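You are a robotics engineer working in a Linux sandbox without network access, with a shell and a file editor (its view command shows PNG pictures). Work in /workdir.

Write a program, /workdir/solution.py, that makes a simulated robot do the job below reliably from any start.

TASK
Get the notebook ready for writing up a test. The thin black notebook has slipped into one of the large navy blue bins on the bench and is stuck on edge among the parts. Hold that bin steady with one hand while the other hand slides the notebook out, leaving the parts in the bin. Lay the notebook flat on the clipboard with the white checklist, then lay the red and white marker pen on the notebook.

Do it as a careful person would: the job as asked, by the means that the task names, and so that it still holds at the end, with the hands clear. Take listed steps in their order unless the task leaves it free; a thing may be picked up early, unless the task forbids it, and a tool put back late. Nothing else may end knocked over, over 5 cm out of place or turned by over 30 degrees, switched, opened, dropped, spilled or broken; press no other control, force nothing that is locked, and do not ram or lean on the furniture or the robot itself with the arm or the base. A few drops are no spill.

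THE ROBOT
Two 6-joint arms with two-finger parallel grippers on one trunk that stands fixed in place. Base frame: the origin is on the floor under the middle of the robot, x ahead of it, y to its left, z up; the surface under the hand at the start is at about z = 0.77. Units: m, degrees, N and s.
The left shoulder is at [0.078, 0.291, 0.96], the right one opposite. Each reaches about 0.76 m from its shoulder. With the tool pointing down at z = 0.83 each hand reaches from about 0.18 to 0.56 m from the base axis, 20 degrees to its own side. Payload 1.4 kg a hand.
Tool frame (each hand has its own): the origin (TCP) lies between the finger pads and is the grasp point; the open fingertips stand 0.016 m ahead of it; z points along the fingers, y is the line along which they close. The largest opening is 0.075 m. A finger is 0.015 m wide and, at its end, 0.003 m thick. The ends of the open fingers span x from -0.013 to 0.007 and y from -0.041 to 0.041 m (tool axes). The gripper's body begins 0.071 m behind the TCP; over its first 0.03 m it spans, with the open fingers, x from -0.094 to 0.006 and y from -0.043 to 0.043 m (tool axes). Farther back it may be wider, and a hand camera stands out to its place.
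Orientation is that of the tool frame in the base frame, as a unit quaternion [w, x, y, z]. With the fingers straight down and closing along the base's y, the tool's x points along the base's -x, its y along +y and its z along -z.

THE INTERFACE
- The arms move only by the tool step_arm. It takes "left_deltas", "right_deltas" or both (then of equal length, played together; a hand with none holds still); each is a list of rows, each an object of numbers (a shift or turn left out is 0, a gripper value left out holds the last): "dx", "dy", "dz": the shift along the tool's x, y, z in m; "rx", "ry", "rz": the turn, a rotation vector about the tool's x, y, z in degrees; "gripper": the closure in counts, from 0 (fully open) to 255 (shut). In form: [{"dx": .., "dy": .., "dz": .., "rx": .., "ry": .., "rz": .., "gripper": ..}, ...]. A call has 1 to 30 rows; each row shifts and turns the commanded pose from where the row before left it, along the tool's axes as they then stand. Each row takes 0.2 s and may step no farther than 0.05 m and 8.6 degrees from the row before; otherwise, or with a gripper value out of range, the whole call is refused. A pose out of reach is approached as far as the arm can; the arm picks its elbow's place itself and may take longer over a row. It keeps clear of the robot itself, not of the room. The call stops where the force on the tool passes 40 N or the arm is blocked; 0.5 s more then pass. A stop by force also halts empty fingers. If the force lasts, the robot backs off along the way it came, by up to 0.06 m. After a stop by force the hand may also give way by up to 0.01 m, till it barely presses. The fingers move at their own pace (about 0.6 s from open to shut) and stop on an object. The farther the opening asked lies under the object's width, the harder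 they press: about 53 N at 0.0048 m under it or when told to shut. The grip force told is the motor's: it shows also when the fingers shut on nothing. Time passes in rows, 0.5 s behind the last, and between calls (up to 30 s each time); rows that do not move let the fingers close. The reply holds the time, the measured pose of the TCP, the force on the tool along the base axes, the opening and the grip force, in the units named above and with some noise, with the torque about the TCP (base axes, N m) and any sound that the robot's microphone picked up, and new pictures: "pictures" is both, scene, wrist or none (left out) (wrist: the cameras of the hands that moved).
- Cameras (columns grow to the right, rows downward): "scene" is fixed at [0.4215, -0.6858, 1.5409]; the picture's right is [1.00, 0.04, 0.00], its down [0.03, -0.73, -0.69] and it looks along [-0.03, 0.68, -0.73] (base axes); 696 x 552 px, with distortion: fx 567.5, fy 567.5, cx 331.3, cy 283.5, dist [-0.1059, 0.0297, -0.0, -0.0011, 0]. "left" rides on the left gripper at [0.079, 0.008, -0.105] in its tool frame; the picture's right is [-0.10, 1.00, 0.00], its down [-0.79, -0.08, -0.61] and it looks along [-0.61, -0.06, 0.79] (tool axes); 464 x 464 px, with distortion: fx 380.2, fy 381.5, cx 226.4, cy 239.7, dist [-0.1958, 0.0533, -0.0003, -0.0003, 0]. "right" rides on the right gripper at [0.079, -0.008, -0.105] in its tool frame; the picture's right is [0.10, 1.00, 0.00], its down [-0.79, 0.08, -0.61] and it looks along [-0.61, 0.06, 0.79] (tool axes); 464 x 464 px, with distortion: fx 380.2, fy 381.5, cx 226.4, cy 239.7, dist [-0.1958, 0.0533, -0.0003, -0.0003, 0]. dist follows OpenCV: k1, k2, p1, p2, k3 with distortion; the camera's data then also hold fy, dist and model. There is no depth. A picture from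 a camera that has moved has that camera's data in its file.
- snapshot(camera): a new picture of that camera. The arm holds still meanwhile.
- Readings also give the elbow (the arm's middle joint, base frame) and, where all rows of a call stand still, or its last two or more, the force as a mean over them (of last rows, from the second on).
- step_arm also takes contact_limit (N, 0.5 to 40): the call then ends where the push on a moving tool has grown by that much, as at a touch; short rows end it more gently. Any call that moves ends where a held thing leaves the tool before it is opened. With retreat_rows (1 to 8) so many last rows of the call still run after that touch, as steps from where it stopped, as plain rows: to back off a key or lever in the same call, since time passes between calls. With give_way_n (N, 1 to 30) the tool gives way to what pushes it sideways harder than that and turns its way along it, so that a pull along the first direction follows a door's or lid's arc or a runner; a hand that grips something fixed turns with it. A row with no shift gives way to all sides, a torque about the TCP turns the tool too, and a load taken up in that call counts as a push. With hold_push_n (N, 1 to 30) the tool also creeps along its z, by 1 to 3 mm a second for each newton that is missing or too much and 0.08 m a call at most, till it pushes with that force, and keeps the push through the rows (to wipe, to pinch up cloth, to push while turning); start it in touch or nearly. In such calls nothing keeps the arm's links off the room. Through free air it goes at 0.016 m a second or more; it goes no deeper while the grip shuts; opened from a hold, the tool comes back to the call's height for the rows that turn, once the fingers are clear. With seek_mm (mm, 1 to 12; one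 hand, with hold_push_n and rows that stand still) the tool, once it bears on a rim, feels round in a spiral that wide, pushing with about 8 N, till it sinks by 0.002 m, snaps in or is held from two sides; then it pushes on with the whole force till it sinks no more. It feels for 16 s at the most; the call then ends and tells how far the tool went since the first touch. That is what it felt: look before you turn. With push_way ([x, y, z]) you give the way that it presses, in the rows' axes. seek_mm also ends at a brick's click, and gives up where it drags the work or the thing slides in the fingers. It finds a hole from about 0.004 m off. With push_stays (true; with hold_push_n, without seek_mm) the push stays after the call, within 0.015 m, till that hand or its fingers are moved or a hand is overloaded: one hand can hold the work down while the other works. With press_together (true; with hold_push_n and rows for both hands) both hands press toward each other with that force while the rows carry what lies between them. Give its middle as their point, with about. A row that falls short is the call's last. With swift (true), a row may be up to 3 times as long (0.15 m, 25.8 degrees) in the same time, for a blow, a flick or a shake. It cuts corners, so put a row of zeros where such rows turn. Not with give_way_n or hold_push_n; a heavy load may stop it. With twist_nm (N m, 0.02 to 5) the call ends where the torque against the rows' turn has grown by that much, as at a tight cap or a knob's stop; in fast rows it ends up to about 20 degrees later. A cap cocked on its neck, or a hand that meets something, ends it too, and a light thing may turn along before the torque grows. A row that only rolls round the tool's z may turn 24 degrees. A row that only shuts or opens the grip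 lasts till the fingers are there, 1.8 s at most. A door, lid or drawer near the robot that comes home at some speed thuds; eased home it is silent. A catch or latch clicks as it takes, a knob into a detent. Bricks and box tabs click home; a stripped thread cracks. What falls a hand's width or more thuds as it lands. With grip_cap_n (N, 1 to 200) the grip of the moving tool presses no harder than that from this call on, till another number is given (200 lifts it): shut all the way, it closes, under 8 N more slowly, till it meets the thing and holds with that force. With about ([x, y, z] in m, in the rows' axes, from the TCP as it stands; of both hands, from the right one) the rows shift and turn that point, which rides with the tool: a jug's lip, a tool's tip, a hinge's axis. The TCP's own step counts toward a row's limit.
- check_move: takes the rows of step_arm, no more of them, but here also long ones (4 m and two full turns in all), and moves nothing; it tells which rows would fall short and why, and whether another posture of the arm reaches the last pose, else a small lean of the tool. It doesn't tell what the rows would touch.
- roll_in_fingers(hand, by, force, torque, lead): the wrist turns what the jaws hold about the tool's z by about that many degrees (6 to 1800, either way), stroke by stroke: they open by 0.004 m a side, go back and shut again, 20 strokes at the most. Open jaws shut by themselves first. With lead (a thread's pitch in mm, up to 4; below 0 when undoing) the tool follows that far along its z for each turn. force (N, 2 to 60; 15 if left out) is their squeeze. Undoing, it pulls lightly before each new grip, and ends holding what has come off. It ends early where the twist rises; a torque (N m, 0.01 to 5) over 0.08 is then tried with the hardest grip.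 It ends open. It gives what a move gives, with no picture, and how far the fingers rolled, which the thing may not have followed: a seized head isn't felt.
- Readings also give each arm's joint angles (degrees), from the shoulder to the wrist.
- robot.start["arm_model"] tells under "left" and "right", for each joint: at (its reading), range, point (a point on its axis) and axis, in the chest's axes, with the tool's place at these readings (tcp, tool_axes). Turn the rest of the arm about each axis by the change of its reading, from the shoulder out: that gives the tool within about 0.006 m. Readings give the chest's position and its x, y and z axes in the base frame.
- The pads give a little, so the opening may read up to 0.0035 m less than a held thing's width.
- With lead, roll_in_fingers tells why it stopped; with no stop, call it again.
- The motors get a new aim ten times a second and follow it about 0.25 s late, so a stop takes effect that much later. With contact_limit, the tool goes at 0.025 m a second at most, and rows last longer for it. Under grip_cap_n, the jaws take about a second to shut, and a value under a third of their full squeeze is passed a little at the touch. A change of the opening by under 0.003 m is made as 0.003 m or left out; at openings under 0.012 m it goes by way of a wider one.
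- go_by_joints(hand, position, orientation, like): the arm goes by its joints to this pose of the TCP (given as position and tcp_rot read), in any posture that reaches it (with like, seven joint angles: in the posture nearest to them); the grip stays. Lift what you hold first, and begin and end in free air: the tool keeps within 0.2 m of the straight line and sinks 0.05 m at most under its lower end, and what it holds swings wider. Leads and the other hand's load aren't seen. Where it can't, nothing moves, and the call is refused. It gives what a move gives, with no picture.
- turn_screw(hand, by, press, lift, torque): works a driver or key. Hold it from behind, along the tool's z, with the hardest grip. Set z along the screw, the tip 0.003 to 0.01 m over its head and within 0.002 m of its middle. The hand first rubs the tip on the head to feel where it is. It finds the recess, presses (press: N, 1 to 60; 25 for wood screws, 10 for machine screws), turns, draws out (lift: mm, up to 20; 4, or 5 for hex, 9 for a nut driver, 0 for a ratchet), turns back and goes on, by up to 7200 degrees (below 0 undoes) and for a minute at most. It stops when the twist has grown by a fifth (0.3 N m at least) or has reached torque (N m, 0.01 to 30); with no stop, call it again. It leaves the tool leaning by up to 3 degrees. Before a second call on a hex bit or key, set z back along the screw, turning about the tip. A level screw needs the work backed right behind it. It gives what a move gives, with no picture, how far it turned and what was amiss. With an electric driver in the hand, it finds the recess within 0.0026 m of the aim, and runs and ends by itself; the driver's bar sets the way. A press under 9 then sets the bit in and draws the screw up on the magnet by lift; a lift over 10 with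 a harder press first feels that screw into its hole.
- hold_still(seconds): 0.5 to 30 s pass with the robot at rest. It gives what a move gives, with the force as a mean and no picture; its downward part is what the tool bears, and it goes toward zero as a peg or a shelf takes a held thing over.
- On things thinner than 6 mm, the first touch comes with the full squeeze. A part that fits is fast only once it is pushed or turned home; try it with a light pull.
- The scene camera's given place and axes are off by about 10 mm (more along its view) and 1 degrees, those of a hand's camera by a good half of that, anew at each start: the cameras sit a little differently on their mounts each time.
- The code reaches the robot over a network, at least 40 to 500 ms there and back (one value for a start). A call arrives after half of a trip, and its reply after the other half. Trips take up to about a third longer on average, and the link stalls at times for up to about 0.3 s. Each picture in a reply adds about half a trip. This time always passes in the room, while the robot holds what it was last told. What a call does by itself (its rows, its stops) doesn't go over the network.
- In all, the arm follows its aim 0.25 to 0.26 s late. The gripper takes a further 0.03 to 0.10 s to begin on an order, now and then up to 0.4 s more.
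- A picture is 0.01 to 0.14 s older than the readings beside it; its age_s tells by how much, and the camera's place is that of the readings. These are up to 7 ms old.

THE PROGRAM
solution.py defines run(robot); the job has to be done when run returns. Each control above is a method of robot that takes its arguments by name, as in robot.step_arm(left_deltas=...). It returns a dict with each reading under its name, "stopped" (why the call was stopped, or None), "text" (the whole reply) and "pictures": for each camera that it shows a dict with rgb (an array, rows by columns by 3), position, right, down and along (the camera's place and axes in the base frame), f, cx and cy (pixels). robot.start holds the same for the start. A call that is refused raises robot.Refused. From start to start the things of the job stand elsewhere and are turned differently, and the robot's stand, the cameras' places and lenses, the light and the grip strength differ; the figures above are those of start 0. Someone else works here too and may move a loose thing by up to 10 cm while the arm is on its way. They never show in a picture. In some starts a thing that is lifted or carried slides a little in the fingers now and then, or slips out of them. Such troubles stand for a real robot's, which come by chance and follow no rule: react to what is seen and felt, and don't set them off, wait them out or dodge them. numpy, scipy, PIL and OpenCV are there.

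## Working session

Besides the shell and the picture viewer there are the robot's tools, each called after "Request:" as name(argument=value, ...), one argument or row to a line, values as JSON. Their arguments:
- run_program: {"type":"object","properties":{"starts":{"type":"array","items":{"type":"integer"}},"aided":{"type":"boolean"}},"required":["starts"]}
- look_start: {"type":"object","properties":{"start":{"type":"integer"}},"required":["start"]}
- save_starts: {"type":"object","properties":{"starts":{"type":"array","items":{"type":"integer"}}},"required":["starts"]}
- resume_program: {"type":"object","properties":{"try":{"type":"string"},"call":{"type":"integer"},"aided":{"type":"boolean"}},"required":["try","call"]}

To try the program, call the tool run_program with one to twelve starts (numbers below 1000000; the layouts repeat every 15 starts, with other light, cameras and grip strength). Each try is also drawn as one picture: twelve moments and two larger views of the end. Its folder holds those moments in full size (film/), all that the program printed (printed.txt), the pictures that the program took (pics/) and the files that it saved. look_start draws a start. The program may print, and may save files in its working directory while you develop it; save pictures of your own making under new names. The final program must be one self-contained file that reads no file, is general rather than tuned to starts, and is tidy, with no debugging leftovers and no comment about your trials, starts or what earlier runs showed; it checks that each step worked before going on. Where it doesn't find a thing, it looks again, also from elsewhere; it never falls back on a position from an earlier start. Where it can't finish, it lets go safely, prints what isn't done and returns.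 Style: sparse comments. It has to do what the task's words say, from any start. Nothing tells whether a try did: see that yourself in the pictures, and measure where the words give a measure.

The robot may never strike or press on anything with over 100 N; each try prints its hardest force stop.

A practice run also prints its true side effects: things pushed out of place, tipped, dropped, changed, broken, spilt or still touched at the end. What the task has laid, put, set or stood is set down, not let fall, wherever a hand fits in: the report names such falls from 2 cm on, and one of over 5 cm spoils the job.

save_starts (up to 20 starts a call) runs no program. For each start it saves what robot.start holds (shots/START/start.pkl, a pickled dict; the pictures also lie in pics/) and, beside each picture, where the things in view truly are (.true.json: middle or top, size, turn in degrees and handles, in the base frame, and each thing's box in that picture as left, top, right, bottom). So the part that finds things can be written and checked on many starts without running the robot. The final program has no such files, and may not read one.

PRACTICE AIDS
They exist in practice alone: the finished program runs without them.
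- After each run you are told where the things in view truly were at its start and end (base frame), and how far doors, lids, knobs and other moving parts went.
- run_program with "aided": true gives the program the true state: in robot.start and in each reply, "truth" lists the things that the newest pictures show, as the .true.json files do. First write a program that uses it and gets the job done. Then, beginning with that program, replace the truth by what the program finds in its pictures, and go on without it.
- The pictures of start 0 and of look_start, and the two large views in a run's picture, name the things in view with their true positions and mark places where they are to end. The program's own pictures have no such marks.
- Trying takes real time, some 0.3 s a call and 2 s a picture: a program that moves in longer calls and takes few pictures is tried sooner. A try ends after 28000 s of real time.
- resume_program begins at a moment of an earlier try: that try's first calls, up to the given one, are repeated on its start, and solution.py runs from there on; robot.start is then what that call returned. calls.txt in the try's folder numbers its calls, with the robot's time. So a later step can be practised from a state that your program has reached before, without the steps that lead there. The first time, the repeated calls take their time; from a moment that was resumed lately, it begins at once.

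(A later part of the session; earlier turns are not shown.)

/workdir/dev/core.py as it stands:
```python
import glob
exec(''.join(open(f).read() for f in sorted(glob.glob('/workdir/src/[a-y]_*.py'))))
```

```bash
cd /workdir; cat src/c_hand.py src/d_map.py
```

```text
# ---------------------------------------------------------------- arms

class Arm:
    JOINTS = [0, 1, 3, 4, 5, 6]
    MARGINS = np.array([[0, 0, 33, 0, 8, 0], [0, 0, 22, 0, 8, 0]])
    MASSES = np.array([1.47, 0.98, 0.46, 0.4, 0.7])

    def __init__(self, start, name):
        model, chest = start['arm_model'][name], pose(start['chest position'], np.array(start['chest axes']).T)
        self.home, self.range = (np.array(model[key])[self.JOINTS] * DEG for key in ('at', 'range'))
        self.points = apply(chest, model['point'])[self.JOINTS]
        self.axes = unit(np.array(model['axis'])[self.JOINTS] @ chest[:3, :3].T)
        self.tool = pose(apply(chest, model['tcp']), turn(rotvec(chest[:3, :3] @ np.array(model['tool_axes']).T)))

    def state(self, q):
        """The tool's pose and Jacobian, and each joint's place and link rotation."""
        T, links = np.eye(4), []
        for R, p in zip(turn(self.axes * (q - self.home)[:, None]), self.points):
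            T = T @ pose(p - R @ p, R)
            links.append(T)
        links, T = np.array(links), T @ self.tool
        turns = links[:, :3, :3]
        points, axes = np.einsum('nij,nj->ni', turns, self.points) + links[:, :3, 3], np.einsum('nij,nj->ni', turns, self.axes)
        return T, np.hstack([np.cross(axes, T[:3, 3] - points), axes]).T, points, turns

    def solve(self, goal):
        """Joint angles for this reading of the tool, whatever their limits; the elbow is straight if it is too far."""
        base, shoulder, elbow, wrist, bend, roll = self.points
        yaw_axis, pitch_axis, _, _, bend_axis, roll_axis = self.axes
        centre = roll + (bend - roll) @ roll_axis * roll_axis
        move = goal @ inv(self.tool)
        yaw = angle_about(yaw_axis, centre - base, apply(move, centre) - base)
        move = pose(base) @ pose(R=turn(-yaw * yaw_axis)) @ pose(-base) @ move
        pointing = move[:3, :3] @ roll_axis
        bent = np.arcsin(pitch_axis @ pointing) - np.arcsin(pitch_axis @ roll_axis)
        bent *= np.sign(np.cross(bend_axis, roll_axis) @ pitch_axis)
        pitch = angle_about(pitch_axis, turn(bent * bend_axis) @ roll_axis, pointing)
        rolled = rotvec((turn(pitch * pitch_axis) @ turn(bent * bend_axis)).T @ move[:3, :3]) @ roll_axis
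        span = apply(move, centre) + turn(pitch * pitch_axis) @ (wrist - centre) - shoulder
        upper, fore = elbow - shoulder, wrist - elbow
        cosine = (span @ span - upper @ upper - fore @ fore) / (2 * np.linalg.norm(upper) * np.linalg.norm(fore))
        fold = np.arccos(np.clip(cosine, -1, 1)) - angle_about(pitch_axis, upper, fore)
        lift = angle_about(pitch_axis, upper + turn(fold * pitch_axis) @ fore, span)
        return (self.home + [yaw, lift, fold, pitch - lift - fold, bent, rolled] + np.pi) % (2 * np.pi) - np.pi

    def ease(self, q):
        """Degrees left to the nearest joint limit, to a stretched or folded elbow or to a folded wrist."""
        return ((np.array([q - self.range[:, 0], self.range[:, 1] - q])) / DEG - self.MARGINS).min()

    def error_basis(self, q):
        """Ways in which the true tool may differ from its reading, each at its usual size."""
        T, J, points, turns = self.state(q)
        joints = np.vstack([points, T[:3, 3]])
        centres = (joints[[1, 2, 3, 4, 5]] + joints[[2, 3, 3, 4, 6]]) / 2
        load = np.array([np.cross(self.MASSES[max(j - 1, 0):] @ (centres[max(j - 1, 0):] - points[j]), -9.81 * UP) @ J[3:, j]
                         for j in range(6)])
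        columns = [J * np.repeat([0.0094, 0.035], 3), J * load * np.repeat([0.0005, 0.004], 3),
                   J * np.tanh(load / 0.15) * 0.008, J * np.sin(q) * 0.02, J * np.cos(q) * 0.02]
        sizes = [(0.008, 0.01)] + [(0.0015, 0.001)] * 5 + [(0.006, 0.01)]
        for at, R, size in zip(joints, [np.eye(3), *turns], sizes):
            columns.append(lever(T[:3, 3] - at) @ np.kron(np.diag(size), R))
        return np.hstack(columns)


class Hand:
    """Moves a tool to true poses, learning from its camera how the readings err."""
    PLAY = np.array([0.13, 0.6, 0.35, 0.2, 0.22, 0.25]) * DEG
    LOCAL = np.diag(np.repeat([0.002, 0.006], 3))

    def __init__(self, robot, name):
        self.robot, self.name, self.side = robot, name, 1 if name == 'left' else -1
        self.arm = Arm(robot.start, name)
        self.note(robot.start)
        self.command, self.slack, self.anchor = self.read, np.zeros(6), self.q
        first = View(robot.start['pictures'][name])
        self.mount = self.nominal = inv(self.read) @ first.T
        self.brightest, self.calibrated = first.rgb.mean(2), False
        self.mean = np.zeros(self.basis(self.q).shape[1])
        self.doubt = np.eye(len(self.mean))
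        self.load = self.held = None

    def note(self, reply):
        w, x, y, z = reply[self.name + '_tcp_rot']
        self.read = pose(reply[self.name + '_position'], Rotation.from_quat([x, y, z, w]).as_matrix())
        self.q = self.arm.solve(self.read)
        self.width = reply[self.name + '_grip_width']

    def nearness(self, q):
        return np.exp(-((q - self.anchor) ** 2).sum() / 0.5)

    def basis(self, q):
        return np.hstack([self.arm.error_basis(q), self.LOCAL * self.nearness(q)])

    def pose_at(self, q):
        return nudge(self.arm.state(q)[0], self.basis(q) @ self.mean) @ self.nominal @ inv(self.mount)

    @property
    def pose(self):
        return self.pose_at(self.q)

    def reading(self, T):
        """How the tool will read when it truly is at T."""
        return self.arm.state(self.reach(T))[0]

    def joints(self, T):
        """Joint angles that put the true tool at T, or None."""
        T = T @ self.mount @ inv(self.nominal)
        q = self.arm.solve(T)
        for _ in range(3):
            if self.arm.ease(q) > -40:
                q = self.arm.solve(nudge(T, -self.basis(q) @ self.mean))
        return q if ((q > self.arm.range[:, 0]) & (q < self.arm.range[:, 1])).all() else None

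    def ease(self, *poses):
        least = 90
        for q in map(self.joints, poses):
            if q is None:
                return -90
            least = min(least, self.arm.ease(q))
        return least

    def joint_error(self, q):
        J = self.arm.state(q)[1]
        return J.T @ np.linalg.solve(J @ J.T + 2e-4 * np.eye(6), self.basis(q) @ self.mean)

    def call(self, rows, **options):
        reply = self.robot.step_arm(**{self.name + '_deltas': rows}, **options)
        self.note(reply)
        if reply['stopped'] or 'out of reach' in reply['text']:
            self.command, self.slack = self.read, np.zeros(6)
            raise Trouble(f"the {self.name} arm was stopped: {reply['stopped'] or 'out of reach'}")

    def rows_to(self, T):
        rows = []
        while True:
            step = inv(self.command) @ T
            step = np.r_[step[:3, 3], rotvec(step[:3, :3]) / DEG]
            share = min(1, 0.045 / (np.linalg.norm(step[:3]) + 1e-9), 8 / (np.linalg.norm(step[3:]) + 1e-9))
            rows.append(dict(zip(('dx', 'dy', 'dz', 'rx', 'ry', 'rz'), map(float, share * step))))
            self.command = self.command @ pose(share * step[:3], turn(share * step[3:] * DEG))
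            if share == 1:
                return rows

    def follow(self, goal, pace):
        """Goes by the joints to goal, leading each by the lag that friction gives it, and slowly where the error changes."""
        start, travel = self.q, goal - self.q
        lead = np.clip(self.arm.solve(self.command) - start - self.PLAY * self.slack, -3 * DEG, 3 * DEG)
        length = sum(np.abs(self.arm.state(start + s * travel)[1] @ travel) for s in (0.2, 0.5, 0.8)) / 3
        drift = np.abs(self.joint_error(goal) - self.joint_error(start)).max()
        n = int(max(np.linalg.norm(length[:3]) / pace, 0.25 * np.linalg.norm(length[3:]) / pace, drift / (0.5 * DEG))) + 1
        rows = []
        for i in range(1, n + 1):
            self.slack = np.clip(self.slack + travel / n / (0.25 * DEG), -1, 1)
            q = np.clip(start + travel * i / n + lead + self.PLAY * self.slack, *(self.arm.range + [DEG, -DEG]).T)
            rows += self.rows_to(self.arm.state(q)[0])
        for i in range(0, len(rows), 30):
            self.call(rows[i:i + 30])

    def reach(self, T):
        q = self.joints(T)
        if q is None:
            raise Trouble(f'the {self.name} hand cannot reach {T[:3, 3].round(3)}')
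        return q

    def slide(self, T, stride=0.02, pace=0.008, give=0.012):
        """Goes straight to T, correcting itself after each stride."""
        start = self.pose
        way = offset(T, start)
        n = int(max(np.linalg.norm(way[:3]), 0.12 * np.linalg.norm(way[3:])) / stride) + 1
        for i in range(1, n + 1):
            goal = nudge(start, way * i / n)
            self.follow(self.reach(goal), pace)
            if apart(goal, self.pose) > give:
                raise Trouble(f'the {self.name} hand is held up')

    def settle(self, T, tries=4):
        for _ in range(tries):
            miss = offset(T, self.pose)
            if np.linalg.norm(miss[:3]) < 0.0012 and np.linalg.norm(miss[3:]) < 0.8 * DEG:
                break
            self.follow(self.reach(T), 0.008)

    def open(self, width=OPEN, rows=1):
        steps = np.linspace(self.width, width, rows + 1)[1:]
        self.load = None
        self.call([{'gripper': round(255 * (1 - np.clip(w, 0, OPEN) / OPEN))} for w in steps] + [{}])

    def shut(self, force):
        self.call([{'gripper': 255}, {}, {}], grip_cap_n=force)

    def holds(self):
        """Whether the jaws still stand as far apart as their load is thick."""
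        if self.load is not None and abs(self.width - self.load[2]) > 0.006:
            self.load = None
        return self.load is not None

    def load_points(self):
        return np.zeros((0, 3)) if self.load is None else apply(self.held, box_points(-self.load / 2, self.load / 2, 0.015))

    def outline(self, width=None):
        """Points of the hand and of what it holds, in the tool frame."""
        return np.vstack(hand_parts(self.width if width is None else width) + [self.load_points()])

    def limbs(self, q, T):
        """Points round the forearm and the wrist when the tool is at T."""
        read, _, joints, _ = self.arm.state(q)
        centres = np.vstack([np.linspace(joints[2], joints[3], 5), joints[4]])
        return (apply(T @ inv(read), centres)[:, None] + BALL).reshape(-1, 3)

    def mask_self(self, view):
        finger = np.vstack([FINGER, [[0.006, 0.024, -0.071], [-0.08, 0, -0.071]]]) + [0, self.width / 2, 0]
        tool, margin = view.T @ inv(self.mount), 4 if self.calibrated else 22
        for side in (1, -1):
            view.block(apply(tool, finger * [1, side, 1]), margin)
        slide = view.project(apply(tool, grid([0.007], np.linspace(-0.06, 0.06, 9), [-0.063]))) - [0, margin]
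        cv2.fillPoly(view.free, [np.vstack([slide, slide[::-1] + [0, 500]]).astype(np.int32)], 0)

    def mask_in(self, view, margin):
        """Blanks this arm out of another camera's picture."""
        for part in hand_parts(self.width):
            view.block(apply(self.pose, part), margin)
        joints = self.arm.state(self.q)[2]
        for a, b in zip(joints[1:], joints[2:]):
            view.block(np.vstack([a + 1.2 * BALL, b + 1.2 * BALL]), margin)

    def picture(self):
        """A new view from this hand, placed as well as is known so far."""
        self.call([{}] * 5)
        near = self.nearness(self.q)
        self.mean[-6:] *= near
        self.doubt[-6:] *= near
        self.doubt[:, -6:] *= near
        self.doubt[-6:, -6:] += (1 - near ** 2 + 0.1) * np.eye(6)
        self.anchor = self.q
        view = View(self.robot.snapshot(camera=self.name)['pictures'][self.name])
        if not self.calibrated and self.width > OPEN - 0.001:
            self.brightest = np.maximum(self.brightest, view.rgb.mean(2))
            mount = fit_mount(view, self.nominal, self.brightest)
            self.mount, self.calibrated = (self.nominal, False) if mount is None else (mount, True)
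        view.T = self.pose @ self.mount
        view.basis = lever(view.T[:3, 3] - self.read[:3, 3]) @ self.basis(self.q)
        view.cov = view.basis @ self.doubt @ view.basis.T
        self.mask_self(view)
        return view

    def learn(self, view, expected, cov):
        gain = self.doubt @ view.basis.T @ np.linalg.inv(view.cov)
        self.mean += gain @ offset(view.T, expected)
        self.doubt += gain @ (cov - view.cov) @ gain.T
        view.cov = cov


# ---------------------------------------------------------------- looking round

class Bench:
    """What is known of the bench, and the looks that keep it up to date."""
    FIRM, SHIFTY, LOOSE = (spread([s, s, 0.0003], [0.1, 0.1, a]) for s, a in ((0.0007, 0.3), (0.004, 2), (0.02, 6)))
    PARKED = np.array([-30, -15, 110, 70, 90, 0]) * DEG

    def __init__(self, robot):
        self.robot = robot
        self.hands = [Hand(robot, 'left'), Hand(robot, 'right')]
        self.bins, self.views = [], []
        self.row = self.box = self.book = self.flat = None

    def other(self, hand):
        return self.hands[hand is self.hands[0]]

    def nearer(self, point):
        return self.hands[int(point[1] < 0.02)]

    def things(self):
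        return self.bins + [thing for thing in (self.book, self.flat) if thing]

    def room(self, P, fill=BIN_H):
        """Least distance of the points from the bins."""
        return min((bin_clearance(b.T, P, fill).min(initial=1) for b in self.bins), default=1.0)

    def gauge(self, hand, near, floor=0.07):
        """A function of the joints: the arm's distance from the bins, the rest of the robot and a level over the bench."""
        other, outline, load = self.other(hand), hand.outline()[::2], hand.load_points()
        theirs = cKDTree(np.vstack([apply(other.pose, other.outline()), other.limbs(other.q, other.pose)]))
        fix = inv(hand.arm.state(near)[0]) @ hand.pose_at(near)

        def gap(q):
            read = hand.arm.state(q)[0]
            T = read @ fix
            P = np.vstack([apply(T, outline), hand.limbs(q, T)])
            gaps = [self.room(P), self.room(apply(T, load) * [1, 1, 0] + TABLE * UP), P[:, 2].min() - TABLE - floor,
                    theirs.query(P, distance_upper_bound=0.08)[0].min() - 0.025, trunk_clearance(apply(read, outline)).min() + 0.01]
            gaps += [book_clearance(self.book.T, P).min()] if self.book else []
            return min(gaps + ([0.05 - ((P - self.row[0]) @ self.row[1]).max()] if self.row else []))
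        return gap

    def travel(self, hand, goal, pace=0.03, floor=0.07):
        """Goes to these joint angles, with a detour if the direct way passes low or close to anything."""
        gap, s = self.gauge(hand, goal, floor), np.linspace(0, 1, 17)
        length = apart(hand.pose_at(goal), hand.pose)
        need = np.minimum(np.minimum(gap(hand.q) + 0.25 * length * s, gap(goal) + 0.25 * length * (1 - s)), 0.035)

        def score(via):
            path = np.vstack([np.linspace(hand.q, via, 9), np.linspace(via, goal, 9)[1:]])
            return min(0, min(gap(q) - n for q, n in zip(path, need)) + 0.004) - 0.004 * np.linalg.norm(via - middle)

        middle = via = (hand.q + goal) / 2
        best = score(via)
        for k in range(150):
            if best > -0.004:
                break
            trial = via + (0.06 if k < 40 else 0.15) * RANDOM.normal(size=6)
            value = score(trial) if hand.arm.ease(trial) > min(3, hand.arm.ease(middle)) else -1
            via, best = (trial, value) if value > best else (via, best)
        if best < -0.025:
            raise Trouble(f'the {hand.name} hand has no clear way')
        for q in [goal] if via is middle else [via, goal]:
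            hand.follow(q, pace)

    def park(self, hand):
        """Takes an empty hand out of the way."""
        if not hand.holds() and np.abs(hand.q - self.PARKED).max() > 8 * DEG:
            self.travel(hand, self.PARKED)

    def register(self, view, expected, new=None):
        """Fits the view to the bins and notes what it shows of them; gives the camera's remaining doubt, or None."""
        known = self.things() + ([new] if new else [])
        things, start = [copy.copy(t) for t in known], view.T
        if not things or len(visible_edges(view, things)[0]) < (40 if self.bins else 100):
            return None
        if not (new and self.bins):
            align(view, things)
        covs = adjust([view], things, (12, 8, 6, 4, 3, 2, 2), [expected] + [t.T for t in things])
        if any(share < 0.6 or count < 30 for share, count in (agreement(view, things), agreement(view, things, new and things[-1]))):
            view.T = start
            return None
        for thing, fitted, cov in zip(known, things, covs[1:]):
            thing.T = fitted.T
            thing.cov = cov + (spread(0.0015, 1) if thing is self.book else 0.2 * self.FIRM) if self.bins else self.FIRM
        return covs[0]

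    def look(self, hand, again=True):
        view = hand.picture()
        self.other(hand).mask_in(view, 12)
        for h in self.hands:
            view.block(apply(h.pose, h.load_points()), 12)
        expected = view.T
        cov = self.register(view, expected)
        for T in find_bins(view) if cov is not None or not self.bins else ():
            new = Thing(BIN_SHAPE, T, self.LOOSE)
            if all(apart(T, b.T) > 0.8 * BIN_W for b in self.bins) and self.register(view, expected, new) is not None:
                self.bins.append(new)
                cov = self.register(view, expected)
        view.sure = cov is not None
        if view.sure:
            hand.learn(view, expected, cov)
        elif again and self.bins and agreement(view, self.things())[1] >= 40:
            hand.doubt += 0.3 * np.eye(len(hand.doubt))
            return self.look(hand, False)
        return view

    def peer(self, hand, point, pitch, distance, heading=None):
        """Looks at a point with the tool at about this pitch; None if the arm cannot."""
        heading = heading_of(self.row[1]) if heading is None else heading
        for lean, scale in itertools.product((0, 10, 20, 30), (1, 0.85, 1.2)):
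            spot = hand.nominal[:3, 3] + scale * distance * np.array([-0.39, 0, 0.92])
            q = hand.joints(tool_pose(point, direction(heading, (pitch - lean) * DEG), direction(heading + np.pi / 2)) @ pose(-spot))
            if q is not None and hand.arm.ease(q) > 4 and hand.pose_at(q)[2, 3] > TABLE + 0.15:
                self.park(self.other(hand))
                if self.gauge(hand, q)(q) > 0.02:
                    self.travel(hand, q)
                    return self.look(hand)

    def scene(self):
        for hand in self.hands:
            self.park(hand)
        view = View(self.robot.snapshot(camera='scene')['pictures']['scene'])
        for hand in self.hands:
            hand.mask_in(view, 8)
        return view

    def find_the_row(self):
        self.row = find_row(self.scene())
        for hand, swing in itertools.product(self.hands, (30, 60)):
            if not self.row:
                self.park(self.other(hand))
                self.travel(hand, self.PARKED + np.array([swing, 10, -20, 0, 0, 0]) * DEG)
                self.row = find_row(hand.picture())
        if not self.row:
            raise Trouble('no navy bins are in view')

    def row_point(self, depth, place, height):
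        middle, away, _ = self.row
        return middle + depth * away + place * np.cross(UP, away) + height * UP

    def map_bins(self):
        """Looks along the row from its middle to both ends, each view overlapping the last."""
        self.bins, self.views = [], []
        self.box = self.book = self.flat = None
        self.find_the_row()
        along = np.cross(UP, self.row[1])
        outmost = lambda side: max((side * (b.T[:3, 3] - self.row[0]) @ along for b in self.bins), default=0)

        def adds_bins(place, distance):
            point, before = self.row_point(-0.06, place, 0.04), len(self.bins)
            self.views.append(self.peer(self.nearer(point), point, 70, distance))
            return len(self.bins) > before

        if not any(adds_bins(place, 0.34) for place in (0, 0.06, -0.06, 0.12, -0.12)):
            raise Trouble('no navy bin could be made out')
        for side in (-1, 1):
            while adds_bins(side * (outmost(side) + 0.08), 0.34) or (
                    outmost(side) < self.row[2] / 2 - BIN_W and adds_bins(side * (outmost(side) + 0.11), 0.4)):
                pass

    def scan(self, finder, near, hand=None):
        """Looks over the strip of bench before the bins, nearest places first, until the finder finds its thing."""
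        for depth in (-0.2, -0.3):
            points = [self.row_point(depth, place, 0) for place in np.arange(-0.4, 0.5, 0.2)]
            for point in sorted(points, key=lambda p: np.linalg.norm(p - near)):
                view = self.peer(hand or self.nearer(point), point, 85, 0.34)
                T = finder(view) if view else None
                if T is not None:
                    return T

    def search_bins(self):
        """Finds the bin with the notebook in it and the notebook's pose."""
        def inspect(box, tries=1):
            rim = apply(box.T, box_points((-0.08, -0.05, 0.08), (0.04, 0.05, 0.08), 0.02))
            views = [v for v in self.views if v and v.sure and v.sees(rim).mean() > 0.6]
            return (*find_book_in(box, views, self.bins, tries), views) if views else (None, 3, views)

        for box in sorted(self.bins, key=lambda b: -inspect(b)[1]):
            inside = apply(box.T, (-0.04, 0, 0.06))
            for swing in (0, 35, -25):
                self.views.append(self.peer(self.nearer(inside), inside, 70, 0.27, heading_of(box.T[:, 0]) + swing * DEG))
                if not swing and inspect(box, 2)[1] < 5:
                    break
            else:
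                T, _, views = inspect(box, 3)
                book = Thing(BOOK_SHAPE, T, spread(0.01, 5))
                book.cov = adjust(views, [copy.copy(b) for b in self.bins] + [book])[-1] + spread(0.002, 1.5)
                if np.mean([agreement(v, self.bins + [book], book)[0] for v in views]) > 0.55:
                    self.box, self.book = box, book
                    return True
        return False
```

```bash
cd /workdir; sed -n 1,330p src/e_job.py
```

```text
# ---------------------------------------------------------------- the job

def best_of(options, complaint):
    if not options:
        raise Trouble(complaint)
    return max(options, key=lambda option: option[0])[1]


def lowered(T, points, level):
    """T at the height where the lowest of these points is on the level."""
    return shifted(T, (level - apply(T, points)[:, 2].min()) * UP)


class Job(Bench):
    JAW, WIDE = 0.034, 0.05
    STEPS = ['take the notebook out of the bin', 'lay the notebook on the clipboard', 'lay the marker on the notebook']

    def __init__(self, robot):
        super().__init__(robot)
        self.board, self.stage = None, 0

    def check_grip(self, hand):
        if not hand.holds():
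            raise Trouble(f'the {hand.name} hand does not hold its load')

    # -- out of the bin

    def high_side(self):
        """The notebook's pose with z up and y into the bin, and the sign along x of its raised edge."""
        T = self.book.T
        y, z = T[:3, 1] * np.sign(T[:3, 1] @ self.box.T[:3, 0]), T[:3, 2] * np.sign(T[2, 2])
        T = tool_pose(T[:3, 3], z, y)
        return T, np.sign(T[2, 0])

    def plan_hold(self, hand):
        """A grip on the side wall above the parts, in the bin's frame."""
        options = []
        for pitch, along in itertools.product((45, 40, 35, 30, 25), (0.028, 0.02)):
            z = direction(0, pitch * DEG)
            tip = np.array([BIN_SLOPE - BIN_L / 2 + along, hand.side * (BIN_W - BIN_WALL) / 2, PART_H + 0.004])
            grip = tool_pose(tip - TIP * z, z, np.array([0.0, 1, 0]))
            ease = hand.ease(self.box.T @ grip)
            if ease > -12:
                options.append((min(ease, 12) + 0.4 * pitch + 300 * along, grip))
        return best_of(options, 'the bin is out of reach')

    def plan_pinch(self, hand):
        """A grip on the raised front corner, in the notebook's frame, with the most room round the hand."""
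        book, high = self.high_side()
        theirs, options = cKDTree(apply(self.other(hand).pose, self.other(hand).outline())), []
        for angle, up in itertools.product(np.arange(15, 70, 5) * DEG, (1, -1)):
            T = book @ tool_pose((high * (BOOK[0] / 2 - 0.014), 0.02 - BOOK[1] / 2, 0), direction(np.pi / 2 + high * angle), up * UP)
            P = apply(T, hand.outline(self.JAW))
            room = min(self.room(P, PART_H - 0.01), 0.3 * theirs.query(P)[0].min())
            ease = hand.ease(backed(T, 0.12), T) if room > 0 else -90
            if ease > -12:
                options.append((room + 0.0002 * min(ease, 10), inv(self.book.T) @ T))
        return best_of(options, 'the notebook is out of reach')

    def plan_exit(self, taker, holder):
        """The straight way out that keeps the notebook off the parts under it, the walls and the other hand."""
        book, grip = self.high_side()[0], taker.pose
        steps = np.linspace(0, 1, 9)
        P, mine = apply(book, BOOK_POINTS), apply(grip, np.vstack(hand_parts(BOOK[2])))
        theirs = apply(holder.pose, holder.outline())
        tree, options = cKDTree(theirs), []
        for way in unit(grid(np.linspace(-1.1, -0.2, 7), np.linspace(-0.6, 0.6, 9), [0.75])) @ self.box.T[:3, :3].T:
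            shift = way * (TABLE + BIN_H + 0.012 - P[:, 2].min()) / way[2]
            walls = np.array([self.room(P + s * shift, 0) for s in steps])
            hand = [min(book_clearance(shifted(book, s * shift), theirs).min(), tree.query(mine + s * shift)[0].min()) for s in steps]
            gaps = np.r_[(walls[1:] - min(walls[0], 0)) / np.minimum(3 * steps[1:], 1), hand, 0.1 * way @ book[:3, 2]]
            options.append((gaps.min(), shift))
        for gap, shift in sorted(options, key=lambda option: -option[0]):
            if gap > -0.002 and taker.ease(shifted(grip, shift / 2), shifted(grip, shift)) > -5:
                return shift
        raise Trouble('there is no clear way out of the bin')

    def close_in(self, hand, thing, grip, distances):
        """Brings the half-open jaws to a grip on the thing, looking twice on the way."""
        self.travel(hand, hand.reach(shifted(backed(thing.T @ grip, distances[0]), 0.005 * UP)))
        for distance in (distances[1], 0):
            view = self.look(hand)
            if not view.sure or (thing is self.book and agreement(view, self.things(), thing)[0] < 0.45):
                raise Trouble('the bin or the notebook is not where it was')
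            if not distance:
                hand.open(self.JAW)
            hand.slide(backed(thing.T @ grip, distance), 0.03 if distance else 0.02)
        hand.settle(thing.T @ grip)

    def hold_bin(self, hand):
        self.close_in(hand, self.box, self.plan_hold(hand), (0.1, 0.05))
        hand.shut(30)
        if not 0.001 < hand.width < BIN_WALL + 0.004:
            raise Trouble('the hand missed the wall of the bin')
        self.box.cov, self.book.cov = self.SHIFTY, self.book.cov + self.SHIFTY / 2

    def take_out_book(self):
        book, high = self.high_side()
        taker = self.hands[int(high * book[:3, 0] @ self.box.T[:3, 1] < 0)]
        holder = self.other(taker)
        self.park(taker)
        self.hold_bin(holder)
        grip = self.plan_pinch(taker)
        self.close_in(taker, self.book, grip, (0.12, 0.06))
        start, way = taker.pose, self.plan_exit(taker, holder)
        taker.shut(200)
        taker.load, taker.held = BOOK, inv(start) @ self.high_side()[0]
        self.check_grip(taker)
        try:
            taker.slide(shifted(taker.pose, way), 0.015)
        except Trouble:
            if taker.holds():
                taker.slide(start, give=0.03)
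                taker.open(self.JAW, 2)
            raise
        self.book, self.box.cov, self.stage = None, self.SHIFTY, 1
        self.check_grip(taker)
        self.travel(taker, taker.reach(shifted(self.plan_laying(taker), 0.1 * UP)), 0.02)
        self.withdraw(holder)
        self.look(holder)

    # -- onto the clipboard

    def view_board(self, hand=None):
        """Finds the clipboard, and the notebook if it lies flat near it; a hand that is named looks on from its own side."""
        for _ in range(4):
            view = self.flat = None
            near = self.row_point(-0.2, 0, 0) if self.board is None else self.board[:3, 3]
            if self.board is not None:
                view = self.peer(hand, near, 75, 0.38, heading_of(near - hand.arm.points[0])) if hand else self.peer(self.nearer(near), near, 88, 0.35)
            seen = find_clipboard(view) if view else None
            if seen is None:
                seen = self.scan(find_clipboard, near, hand)
            elif apart(seen, self.board) < 0.05:
                self.board, flat = seen, find_flat_book(view)
                self.flat = None if flat is None else Thing(BOOK_SHAPE, flat, self.SHIFTY)
                return view
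            if seen is None:
                break
            self.board = seen
        raise Trouble('the clipboard was not found')

    def leaving(self, T, width, share):
        """The tool's pose as the lower finger, steepening, is drawn out from under the notebook."""
        ahead = unit(T[:3, 2] * [1, 1, 0])
        tip, down = np.array([0, -np.sign(T[2, 1]) * (width / 2 + 0.003), TIP]), min(2 * share, 1)
        R = turn(down * (50 * DEG + np.arcsin(T[2, 2])) * np.cross(UP, ahead)) @ T[:3, :3]
        at = apply(T, tip) - 0.14 * max(share - 0.5, 0) * ahead
        return pose(at + down * (PAPER + 0.003 - at[2]) * UP - R @ tip, R)

    def plan_laying(self, hand):
        """The tool's pose with the notebook's far corner just over the checklist."""
        options, load, parts = [], hand.load_points(), np.vstack(hand_parts(OPEN))
        for angle, aside in itertools.product(np.arange(0, 360, 5) * DEG, (0, -0.02, 0.02)):
            flat = self.board @ pose((aside, -0.008, 0), turn(angle * UP))
            T = flat @ inv(hand.held)
            T = pose(R=turn(25 * DEG * np.cross(UP, T[:3, 2])) @ T[:3, :3])
            T = lowered(shifted(T, flat[:3, 3] - apply(T, load).mean(0)), load, PAPER + 0.001)
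            path = [T, self.leaving(T, 0.06, 0.5), self.leaving(T, 0.06, 1), shifted(T, 0.1 * UP)]
            ease = hand.ease(*path)
            if ease > -5:
                room = min(min(self.room(np.vstack([apply(P, parts), hand.limbs(hand.reach(P), P)])),
                               2 * trunk_clearance(apply(hand.reading(P), parts)).min()) for P in path)
                if room > 0.008:
                    options.append((min(ease, 10) + 400 * min(room, 0.035) - 150 * abs(aside) - 3 * abs(np.sin(angle)), T))
        return best_of(options, 'the clipboard is out of reach')

    def lay_book(self, hand):
        """Lays the notebook down while the other hand watches that the clipboard stays under it."""
        board, lay = self.board, self.plan_laying(hand)
        self.travel(hand, hand.reach(shifted(lay, 0.1 * UP)), 0.02)
        for height in (0.04, 0):
            self.look(hand)
            hand.slide(shifted(lay, height * UP), height or 0.02)
            self.check_grip(hand)
            self.view_board(self.other(hand))
            if apart(board, self.board) > 0.02:
                raise Trouble('the clipboard has moved')
        hand.settle(lay)
        hand.open(0.06, 5)
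        for share in np.linspace(0.125, 1, 8):
            hand.slide(self.leaving(lay, 0.06, share), 0.03)
        hand.slide(shifted(hand.pose, 0.1 * UP), 0.05, 0.02, 0.03)
        hand.open()

    def book_is_laid(self):
        if self.flat is None:
            return False
        corners = apply(inv(self.board) @ self.flat.T, BOOK_POINTS)[:, :2]
        return (corners.min(0) > [-0.125, -0.17]).all() and (corners.max(0) < [0.125, 0.125]).all()

    # -- the marker

    def level_at(self, T):
        """Height of what lies under this place."""
        for base, half, level in ((self.flat and self.flat.T, BOOK[:2] / 2, PAPER + BOOK[2] + 0.001), (self.board, [0.115, 0.16], PAPER)):
            if base is not None and (np.abs(apply(inv(base), T[:3, 3])[:2]) < half).all():
                return level
        return TABLE

    def spot_marker(self, view):
        for level in (TABLE, PAPER + BOOK[2]):
            seen = find_marker(view, level)
            if seen is not None:
                return find_marker(view, self.level_at(seen))

    def marker_is_laid(self, marker):
        return marker is not None and (np.abs(apply(inv(self.flat.T), marker[:3, 3])[:2]) < BOOK[:2] / 2 - [0.015, 0.03]).all()

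    def over(self, T, height=0.075):
        """A pose above T from which the hand's camera shows all that is under the fingers."""
        return T @ pose((0.025, 0, -height))

    def plan_taking(self, marker):
        """The hand and pose for taking the marker that are easiest there and over the notebook."""
        takings, options = [], []
        for hand, sense, lean, roll in itertools.product(self.hands, (0, np.pi), range(-30, 31, 10), (0, 10, -10)):
            down = marker @ pose(R=turn(sense * UP) @ np.diag([-1, 1, -1]) @ turn([0, lean * DEG, 0]) @ turn([roll * DEG, 0, 0]))
            T = lowered(down, hand.outline(0.03), self.level_at(marker) + 0.002)
            ease = hand.ease(T, self.over(T))
            if ease > -8 and T[2, 0] > -0.4 and self.room(apply(T, hand.outline(self.WIDE))) > 0.008:
                takings.append((min(ease, 8) - 0.15 * abs(lean) - 0.5 * abs(roll), hand, T))
        for merit, hand, T in sorted(takings, key=lambda taking: -taking[0]):
            best = max([option[0] for option in options], default=-99)
            options += [(merit + more, (hand, T)) for more, _ in self.placings(hand, inv(T) @ marker, best - merit)]
        return best_of(options, 'the marker is out of reach')

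    def placings(self, hand, held, least=-99):
        """Poses of the tool that lay the held marker on the notebook, best along it, with merits above the least."""
        options, fingers = [], np.vstack(hand_parts(0.028)[:2])
        for roll, skew, sense in itertools.product((0, 8, -8, 16, -16), (0, 15, -15, 30, -30, 45, -45, 60, -60), (90, 270)):
            cost = 0.4 * abs(roll) + (skew / 18) ** 2
            if 8 - cost > max([least] + [merit for merit, _ in options]):
                T = self.flat.T @ pose((0, 0, (BOOK[2] + MARKER[2]) / 2 + 0.003), turn((sense + skew) * DEG * UP) @ turn([roll * DEG, 0, 0])) @ inv(held)
                T = max(T, lowered(T, fingers, PAPER + BOOK[2] + 0.003), key=lambda P: P[2, 3])
                ease = hand.ease(T, shifted(T, 0.06 * UP))
                if ease > -15:
                    options.append((min(ease, 8) - cost, T))
        return options

    def take_marker(self, marker):
        if marker is None:
            hint = find_marker(self.scene())
            marker = self.scan(self.spot_marker, (self.flat.T if hint is None else hint)[:3, 3])
        for _ in range(4):
            if marker is None:
                raise Trouble('the marker was not found')
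            hand, grip = self.plan_taking(marker)
            self.park(self.other(hand))
            self.travel(hand, hand.reach(self.over(grip)), floor=0.04)
            seen = self.spot_marker(self.look(hand))
            if seen is not None and apart(seen, marker) < 0.012 and seen[:3, 0] @ marker[:3, 0] > np.cos(10 * DEG):
                break
            marker = self.scan(self.spot_marker, marker[:3, 3]) if seen is None else seen
        else:
            raise Trouble('the marker keeps moving')
        grip = seen @ inv(marker) @ grip
        hand.open(self.WIDE)
        hand.slide(backed(grip, 0.03), 0.03)
        hand.slide(grip, 0.015)
        hand.settle(grip)
        hand.shut(25)
        hand.load, hand.held = MARKER, inv(grip) @ seen
        self.check_grip(hand)
        hand.slide(shifted(grip, 0.06 * UP), 0.03, 0.015, 0.02)

    def lay_marker(self, hand):
        if self.flat is None:
            self.view_board(self.other(hand))
        if not self.book_is_laid():
            raise Trouble('the notebook is not on the clipboard')
        self.park(self.other(hand))
        T = best_of(self.placings(hand, hand.held), 'the notebook is out of reach')
        self.travel(hand, hand.reach(max((self.over(T, 0.11), shifted(T, 0.08 * UP)), key=lambda P: min(hand.ease(P), 0))), 0.02, 0.02)
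        share, count = agreement(self.look(hand), self.things(), self.flat)
        if share < 0.4 and count >= 40:
            self.flat = None
            raise Trouble('the notebook has moved')
        T = best_of(self.placings(hand, hand.held), 'the notebook is out of reach')
        self.travel(hand, hand.reach(shifted(T, 0.05 * UP)), 0.02, 0.02)
        self.check_grip(hand)
        hand.slide(T)
        hand.settle(T)
        hand.open(0.032, 3)
        hand.slide(shifted(T, 0.06 * UP), 0.03, 0.01, 0.02)
        hand.open()

    # -- the whole

    def withdraw(self, hand):
        """Backs away from whatever is near; a hand that carries nothing opens."""
        if not hand.holds() and hand.width < self.JAW - 0.004:
            hand.open(self.JAW, 2)
        if self.gauge(hand, hand.q)(hand.q) < 0.015:
            ways = [backed(hand.pose, 0.09), shifted(hand.pose, 0.09 * UP)][::1 if hand.load is None else -1]
            hand.slide(next((T for T in ways if hand.joints(T) is not None), hand.pose), 0.03, give=0.03)
        if hand.load is None:
            hand.open()

    def advance(self):
        """Looks at how things stand and takes the next step; True once all is done."""
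        for hand in self.hands:
            if hand.holds():
                return (self.lay_book if hand.load is BOOK else self.lay_marker)(hand)
        if not self.bins:
            self.map_bins()
        view = self.view_board()
        if self.book_is_laid():
            self.stage, marker = 2, self.spot_marker(view)
            return self.marker_is_laid(marker) or self.take_marker(marker)
        if self.flat is None and self.search_bins():
            self.stage = 0
            return self.take_out_book()
        self.stage = min(self.stage, 1)
        raise Trouble('the notebook was not found in a bin')

    def clear(self, *steps):
        """Runs each step for both hands, the higher hand first, whatever happens to the others."""
        for step, hand in itertools.product(steps, sorted(self.hands, key=lambda h: -h.pose[2, 3])):
            try:
                step(hand)
            except (Trouble, self.robot.Refused) as trouble:
                print('Trouble:', trouble)

    def put_down(self, hand):
        """Sets a load down on the clipboard, to let go of it safely."""
        if hand.holds():
            T = shifted(hand.pose, self.board[:3, 3] - (hand.pose @ hand.held)[:3, 3])
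            T = lowered(T, hand.outline(), self.level_at(self.board) + 0.002)
            self.travel(hand, hand.reach(shifted(T, 0.05 * UP)), 0.02, 0.02)
```

```bash
cd /workdir; sed -n 331,800p src/e_job.py
```

```text
            hand.slide(T)
            hand.open(self.WIDE, 4)

    def work(self):
        troubles = 0
        for _ in range(30):
            try:
                if self.advance():
                    self.stage = len(self.STEPS)
                    break
            except (Trouble, self.robot.Refused) as trouble:
                print('Trouble:', trouble)
                troubles += 1
                if troubles > MAX_TROUBLES:
                    break
                self.clear(self.withdraw, self.park)
                if self.stage < 2 and not any(hand.holds() for hand in self.hands):
                    self.bins, self.book = [], None
        self.clear(self.put_down, self.withdraw, self.park)
        print('Not done: ' + '; '.join(self.STEPS[self.stage:]) if self.STEPS[self.stage:] else 'Done.')


MAX_TROUBLES = 4


def run(robot):
    Job(robot).work()
```

```bash
cd /workdir; cat dev/wrap.py; cat dev/dbg.py; cat dev/tr.py dev/mix.py dev/calls.py; cat runs/017_start40/printed.txt | cut -c1-200 | grep -n -i -E "trouble|>" | head -60
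```

```text
# dev logging
import pickle as _pickle, traceback as _tb
np.set_printoptions(precision=4, suppress=True, linewidth=170)
_run, _LOG, _LOOKS = run, [], []
class _Spy:
    def __init__(s, robot): s._r = robot; s.start = robot.start; s.Refused = robot.Refused; _LOG.append(dict(robot.start, call='start'))
    def __getattr__(s, name):
        def f(**kw):
            r = getattr(s._r, name)(**kw)
            import sys
            fr, st = sys._getframe(1), []
            while fr and fr.f_code.co_name != 'run':
                if fr.f_code.co_name not in ('_dlook', 'work', 'advance', 'call') and fr.f_code.co_name[0] != '<': st.append(fr.f_code.co_name)
                fr = fr.f_back
            _LOG.append(dict(r, call=name, kw=kw, stack=st[::-1]))
            if r.get('stopped') or 'sound' in r.get('text', '') or 'out of reach' in r.get('text', ''): print('#', len(_LOG) - 1, '/'.join(st[::-1]), [l[:90] for l in r['text'].split('\n') if 'sound' in l or 'out of reach' in l])
            return r
        return f
_look = Bench.look
def _dlook(self, hand, again=True):
    before = hand.pose
    v = _look(self, hand, again)
    if _LOOKS and _LOOKS[-1]['i'] == len(_LOG) - 1: return v
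    th = self.things()
    a = agreement(v, th) if th else (0, 0)
    d = offset(hand.pose, before)
    _LOOKS.append(dict(i=len(_LOG) - 1, hand=hand.name, T=v.T, free=v.free > .5, things=[(t.shape is BOOK_SHAPE, t.T) for t in th], sure=v.sure, pose=hand.pose, mount=hand.mount, stack=_LOG[-1]['stack'], agree=a, d=d, again=again))
    if VERBOSE: print('look', len(_LOG) - 1, hand.name[0], _LOG[-1]['stack'][:2], v.sure, round(a[0], 2), a[1], (d[:3] * 1e3).round().astype(int), round(np.linalg.norm(d[3:]) / DEG, 1), len(self.bins), (round(agreement(v, th, self.book)[0], 2), (inv(self.box.T) @ self.book.T)[:3, 3].round(3)) if self.book else "")
    return v
Bench.look = _dlook
def run(robot):
    try: _run(_Spy(robot))
    except Exception: print(_tb.format_exc()[-500:])
    finally: _pickle.dump(_LOG, open('log.pkl', 'wb')); _pickle.dump(_LOOKS, open('looks.pkl', 'wb')); print('calls', len(_LOG), 'time', [r['time_s'] for r in _LOG if 'time_s' in r][-1])
import pickle,cv2,numpy as np,sys,json
from sheet import sheet
import core as M
np.set_printoptions(precision=4,suppress=True,linewidth=170)
def load(run): return pickle.load(open(f'/workdir/runs/{run}/log.pkl','rb'))
def overlay(view,things,txt='',k=1):
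    im=(255*(np.clip(view.rgb[:,:,::-1],0,255)/255.)**0.75).astype(np.uint8); im=np.ascontiguousarray(im)
    im[view.free<.5]=im[view.free<.5]//2+np.uint8([0,40,40])
    im=cv2.resize(im,None,fx=k,fy=k,interpolation=cv2.INTER_CUBIC)
    if things:
      o,P,n,bn=M.visible_edges(view,things); uv=view.project(P)
      if len(P):
        miss,found=view.match(P,n,bn,3)
        for p,m,f in zip(uv,miss,found): cv2.circle(im,tuple((((p+.5)*k-.5)*16).astype(int)),20,(0,255,0) if f and abs(m)<2 else (0,0,255),-1,cv2.LINE_AA,4)
    cv2.putText(im,txt,(5,20),0,.6,(0,0,255),2); return im
class Replay:
    def __init__(s,L): s.L=L; s.start=L[0]; s.i=0
    def snapshot(s,camera): return s.L[s.i]
class End(Exception): pass
class Tape:
    """returns the logged replies in order"""
    Refused=RuntimeError
    def __init__(s,L,stop=None): s.L=L; s.start=L[0]; s.i=0; s.stop=stop or len(L)-1
    def __getattr__(s,name):
        def f(**kw):
            if s.i>=s.stop: raise End
            s.i+=1; assert s.L[s.i]['call']==name,(s.i,name,s.L[s.i]['call']); return s.L[s.i]
        return f
def replay(run,stop=None):
    """the run's own program up to a call, then turned into the current classes"""
    src=open(f'/workdir/runs/{run}/solution.py').read().split('# dev logging')[0]; ns={}; exec(src,ns); ns['print']=lambda *a,**k:None
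    j=ns['Job'](Tape(load(run),stop))
    try: j.work()
    except (End,ns['Trouble']) as e: print('ended',repr(e),j.robot.i)
    j.__class__=M.Job
    for h in j.hands: h.__class__=M.Hand; h.arm.__class__=M.Arm
    for t in j.things(): t.__class__=M.Thing; t.shape=M.BIN_SHAPE if t.shape is ns['BIN_SHAPE'] else M.BOOK_SHAPE
    return j
"""tr.py run [n]: the calls before each trouble"""
from dbg import *
import subprocess
L=load(sys.argv[1]); n=int(sys.argv[2]) if len(sys.argv)>2 else 6
for i in range(1,len(L)):
    if L[i]['stack'][:1]==['clear'] and L[i-1].get('stack',[''])[:1]!=['clear'] and any(r['stack'][0]!='clear' for r in L[i:]):
        print(subprocess.run(['python3','calls.py',sys.argv[1],str(i-n),str(i)],capture_output=True,text=True).stdout)
"""mix.py cols scale run:idx,idx run:idx ..."""
from dbg import *
ims=[]
for a in sys.argv[3:]:
    run,idx=a.split(':'); L=load(run); K={k['i']:k for k in pickle.load(open(f'/workdir/runs/{run}/looks.pkl','rb'))}
    for i in map(int,idx.split(',')):
        if i in K:
            k=K[i]; v=M.View(L[i]['pictures'][k['hand']]); v.T=k['T']; v.free=k['free'].astype(np.float32)
            ims.append(overlay(v,[M.Thing(M.BOOK_SHAPE if b else M.BIN_SHAPE,T,None) for b,T in k['things']],f"{run[4:]} {i}{k['hand'][0]} {k['sure']}"))
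        else:
            for c,p in L[i]['pictures'].items(): ims.append(cv2.resize(overlay(M.View(p),[],f'{run[4:]} {i}{c[0]}'),(464,464*p['rgb'].shape[0]//p['rgb'].shape[1])))
sheet(ims,cols=int(sys.argv[1]),scale=float(sys.argv[2]))
from dbg import *
L=load(sys.argv[1])
for i in range(int(sys.argv[2]),min(len(L),int(sys.argv[3])+1)):
    r=L[i]; kw=r.get('kw',{}); h='left' if 'left_deltas' in kw else 'right' if 'right_deltas' in kw else None
    if h: print(i,h[0],'/'.join(r['stack'])[-34:],len(kw[h+'_deltas']),np.round(r[h+'_position'],3),'F',np.round(r[h+'_contact_force']).astype(int),'w',r[h+'_grip_width'],np.round(r[h+'_joint angles']).astype(int)[[0,1,3,4,5,6]],r['stopped'] or '')
    else: print(i,r['call'],kw.get('camera',''))
1:Trouble: the right hand is held up
2:Trouble: the right hand is held up
3:Trouble: the left hand does not hold its load
```

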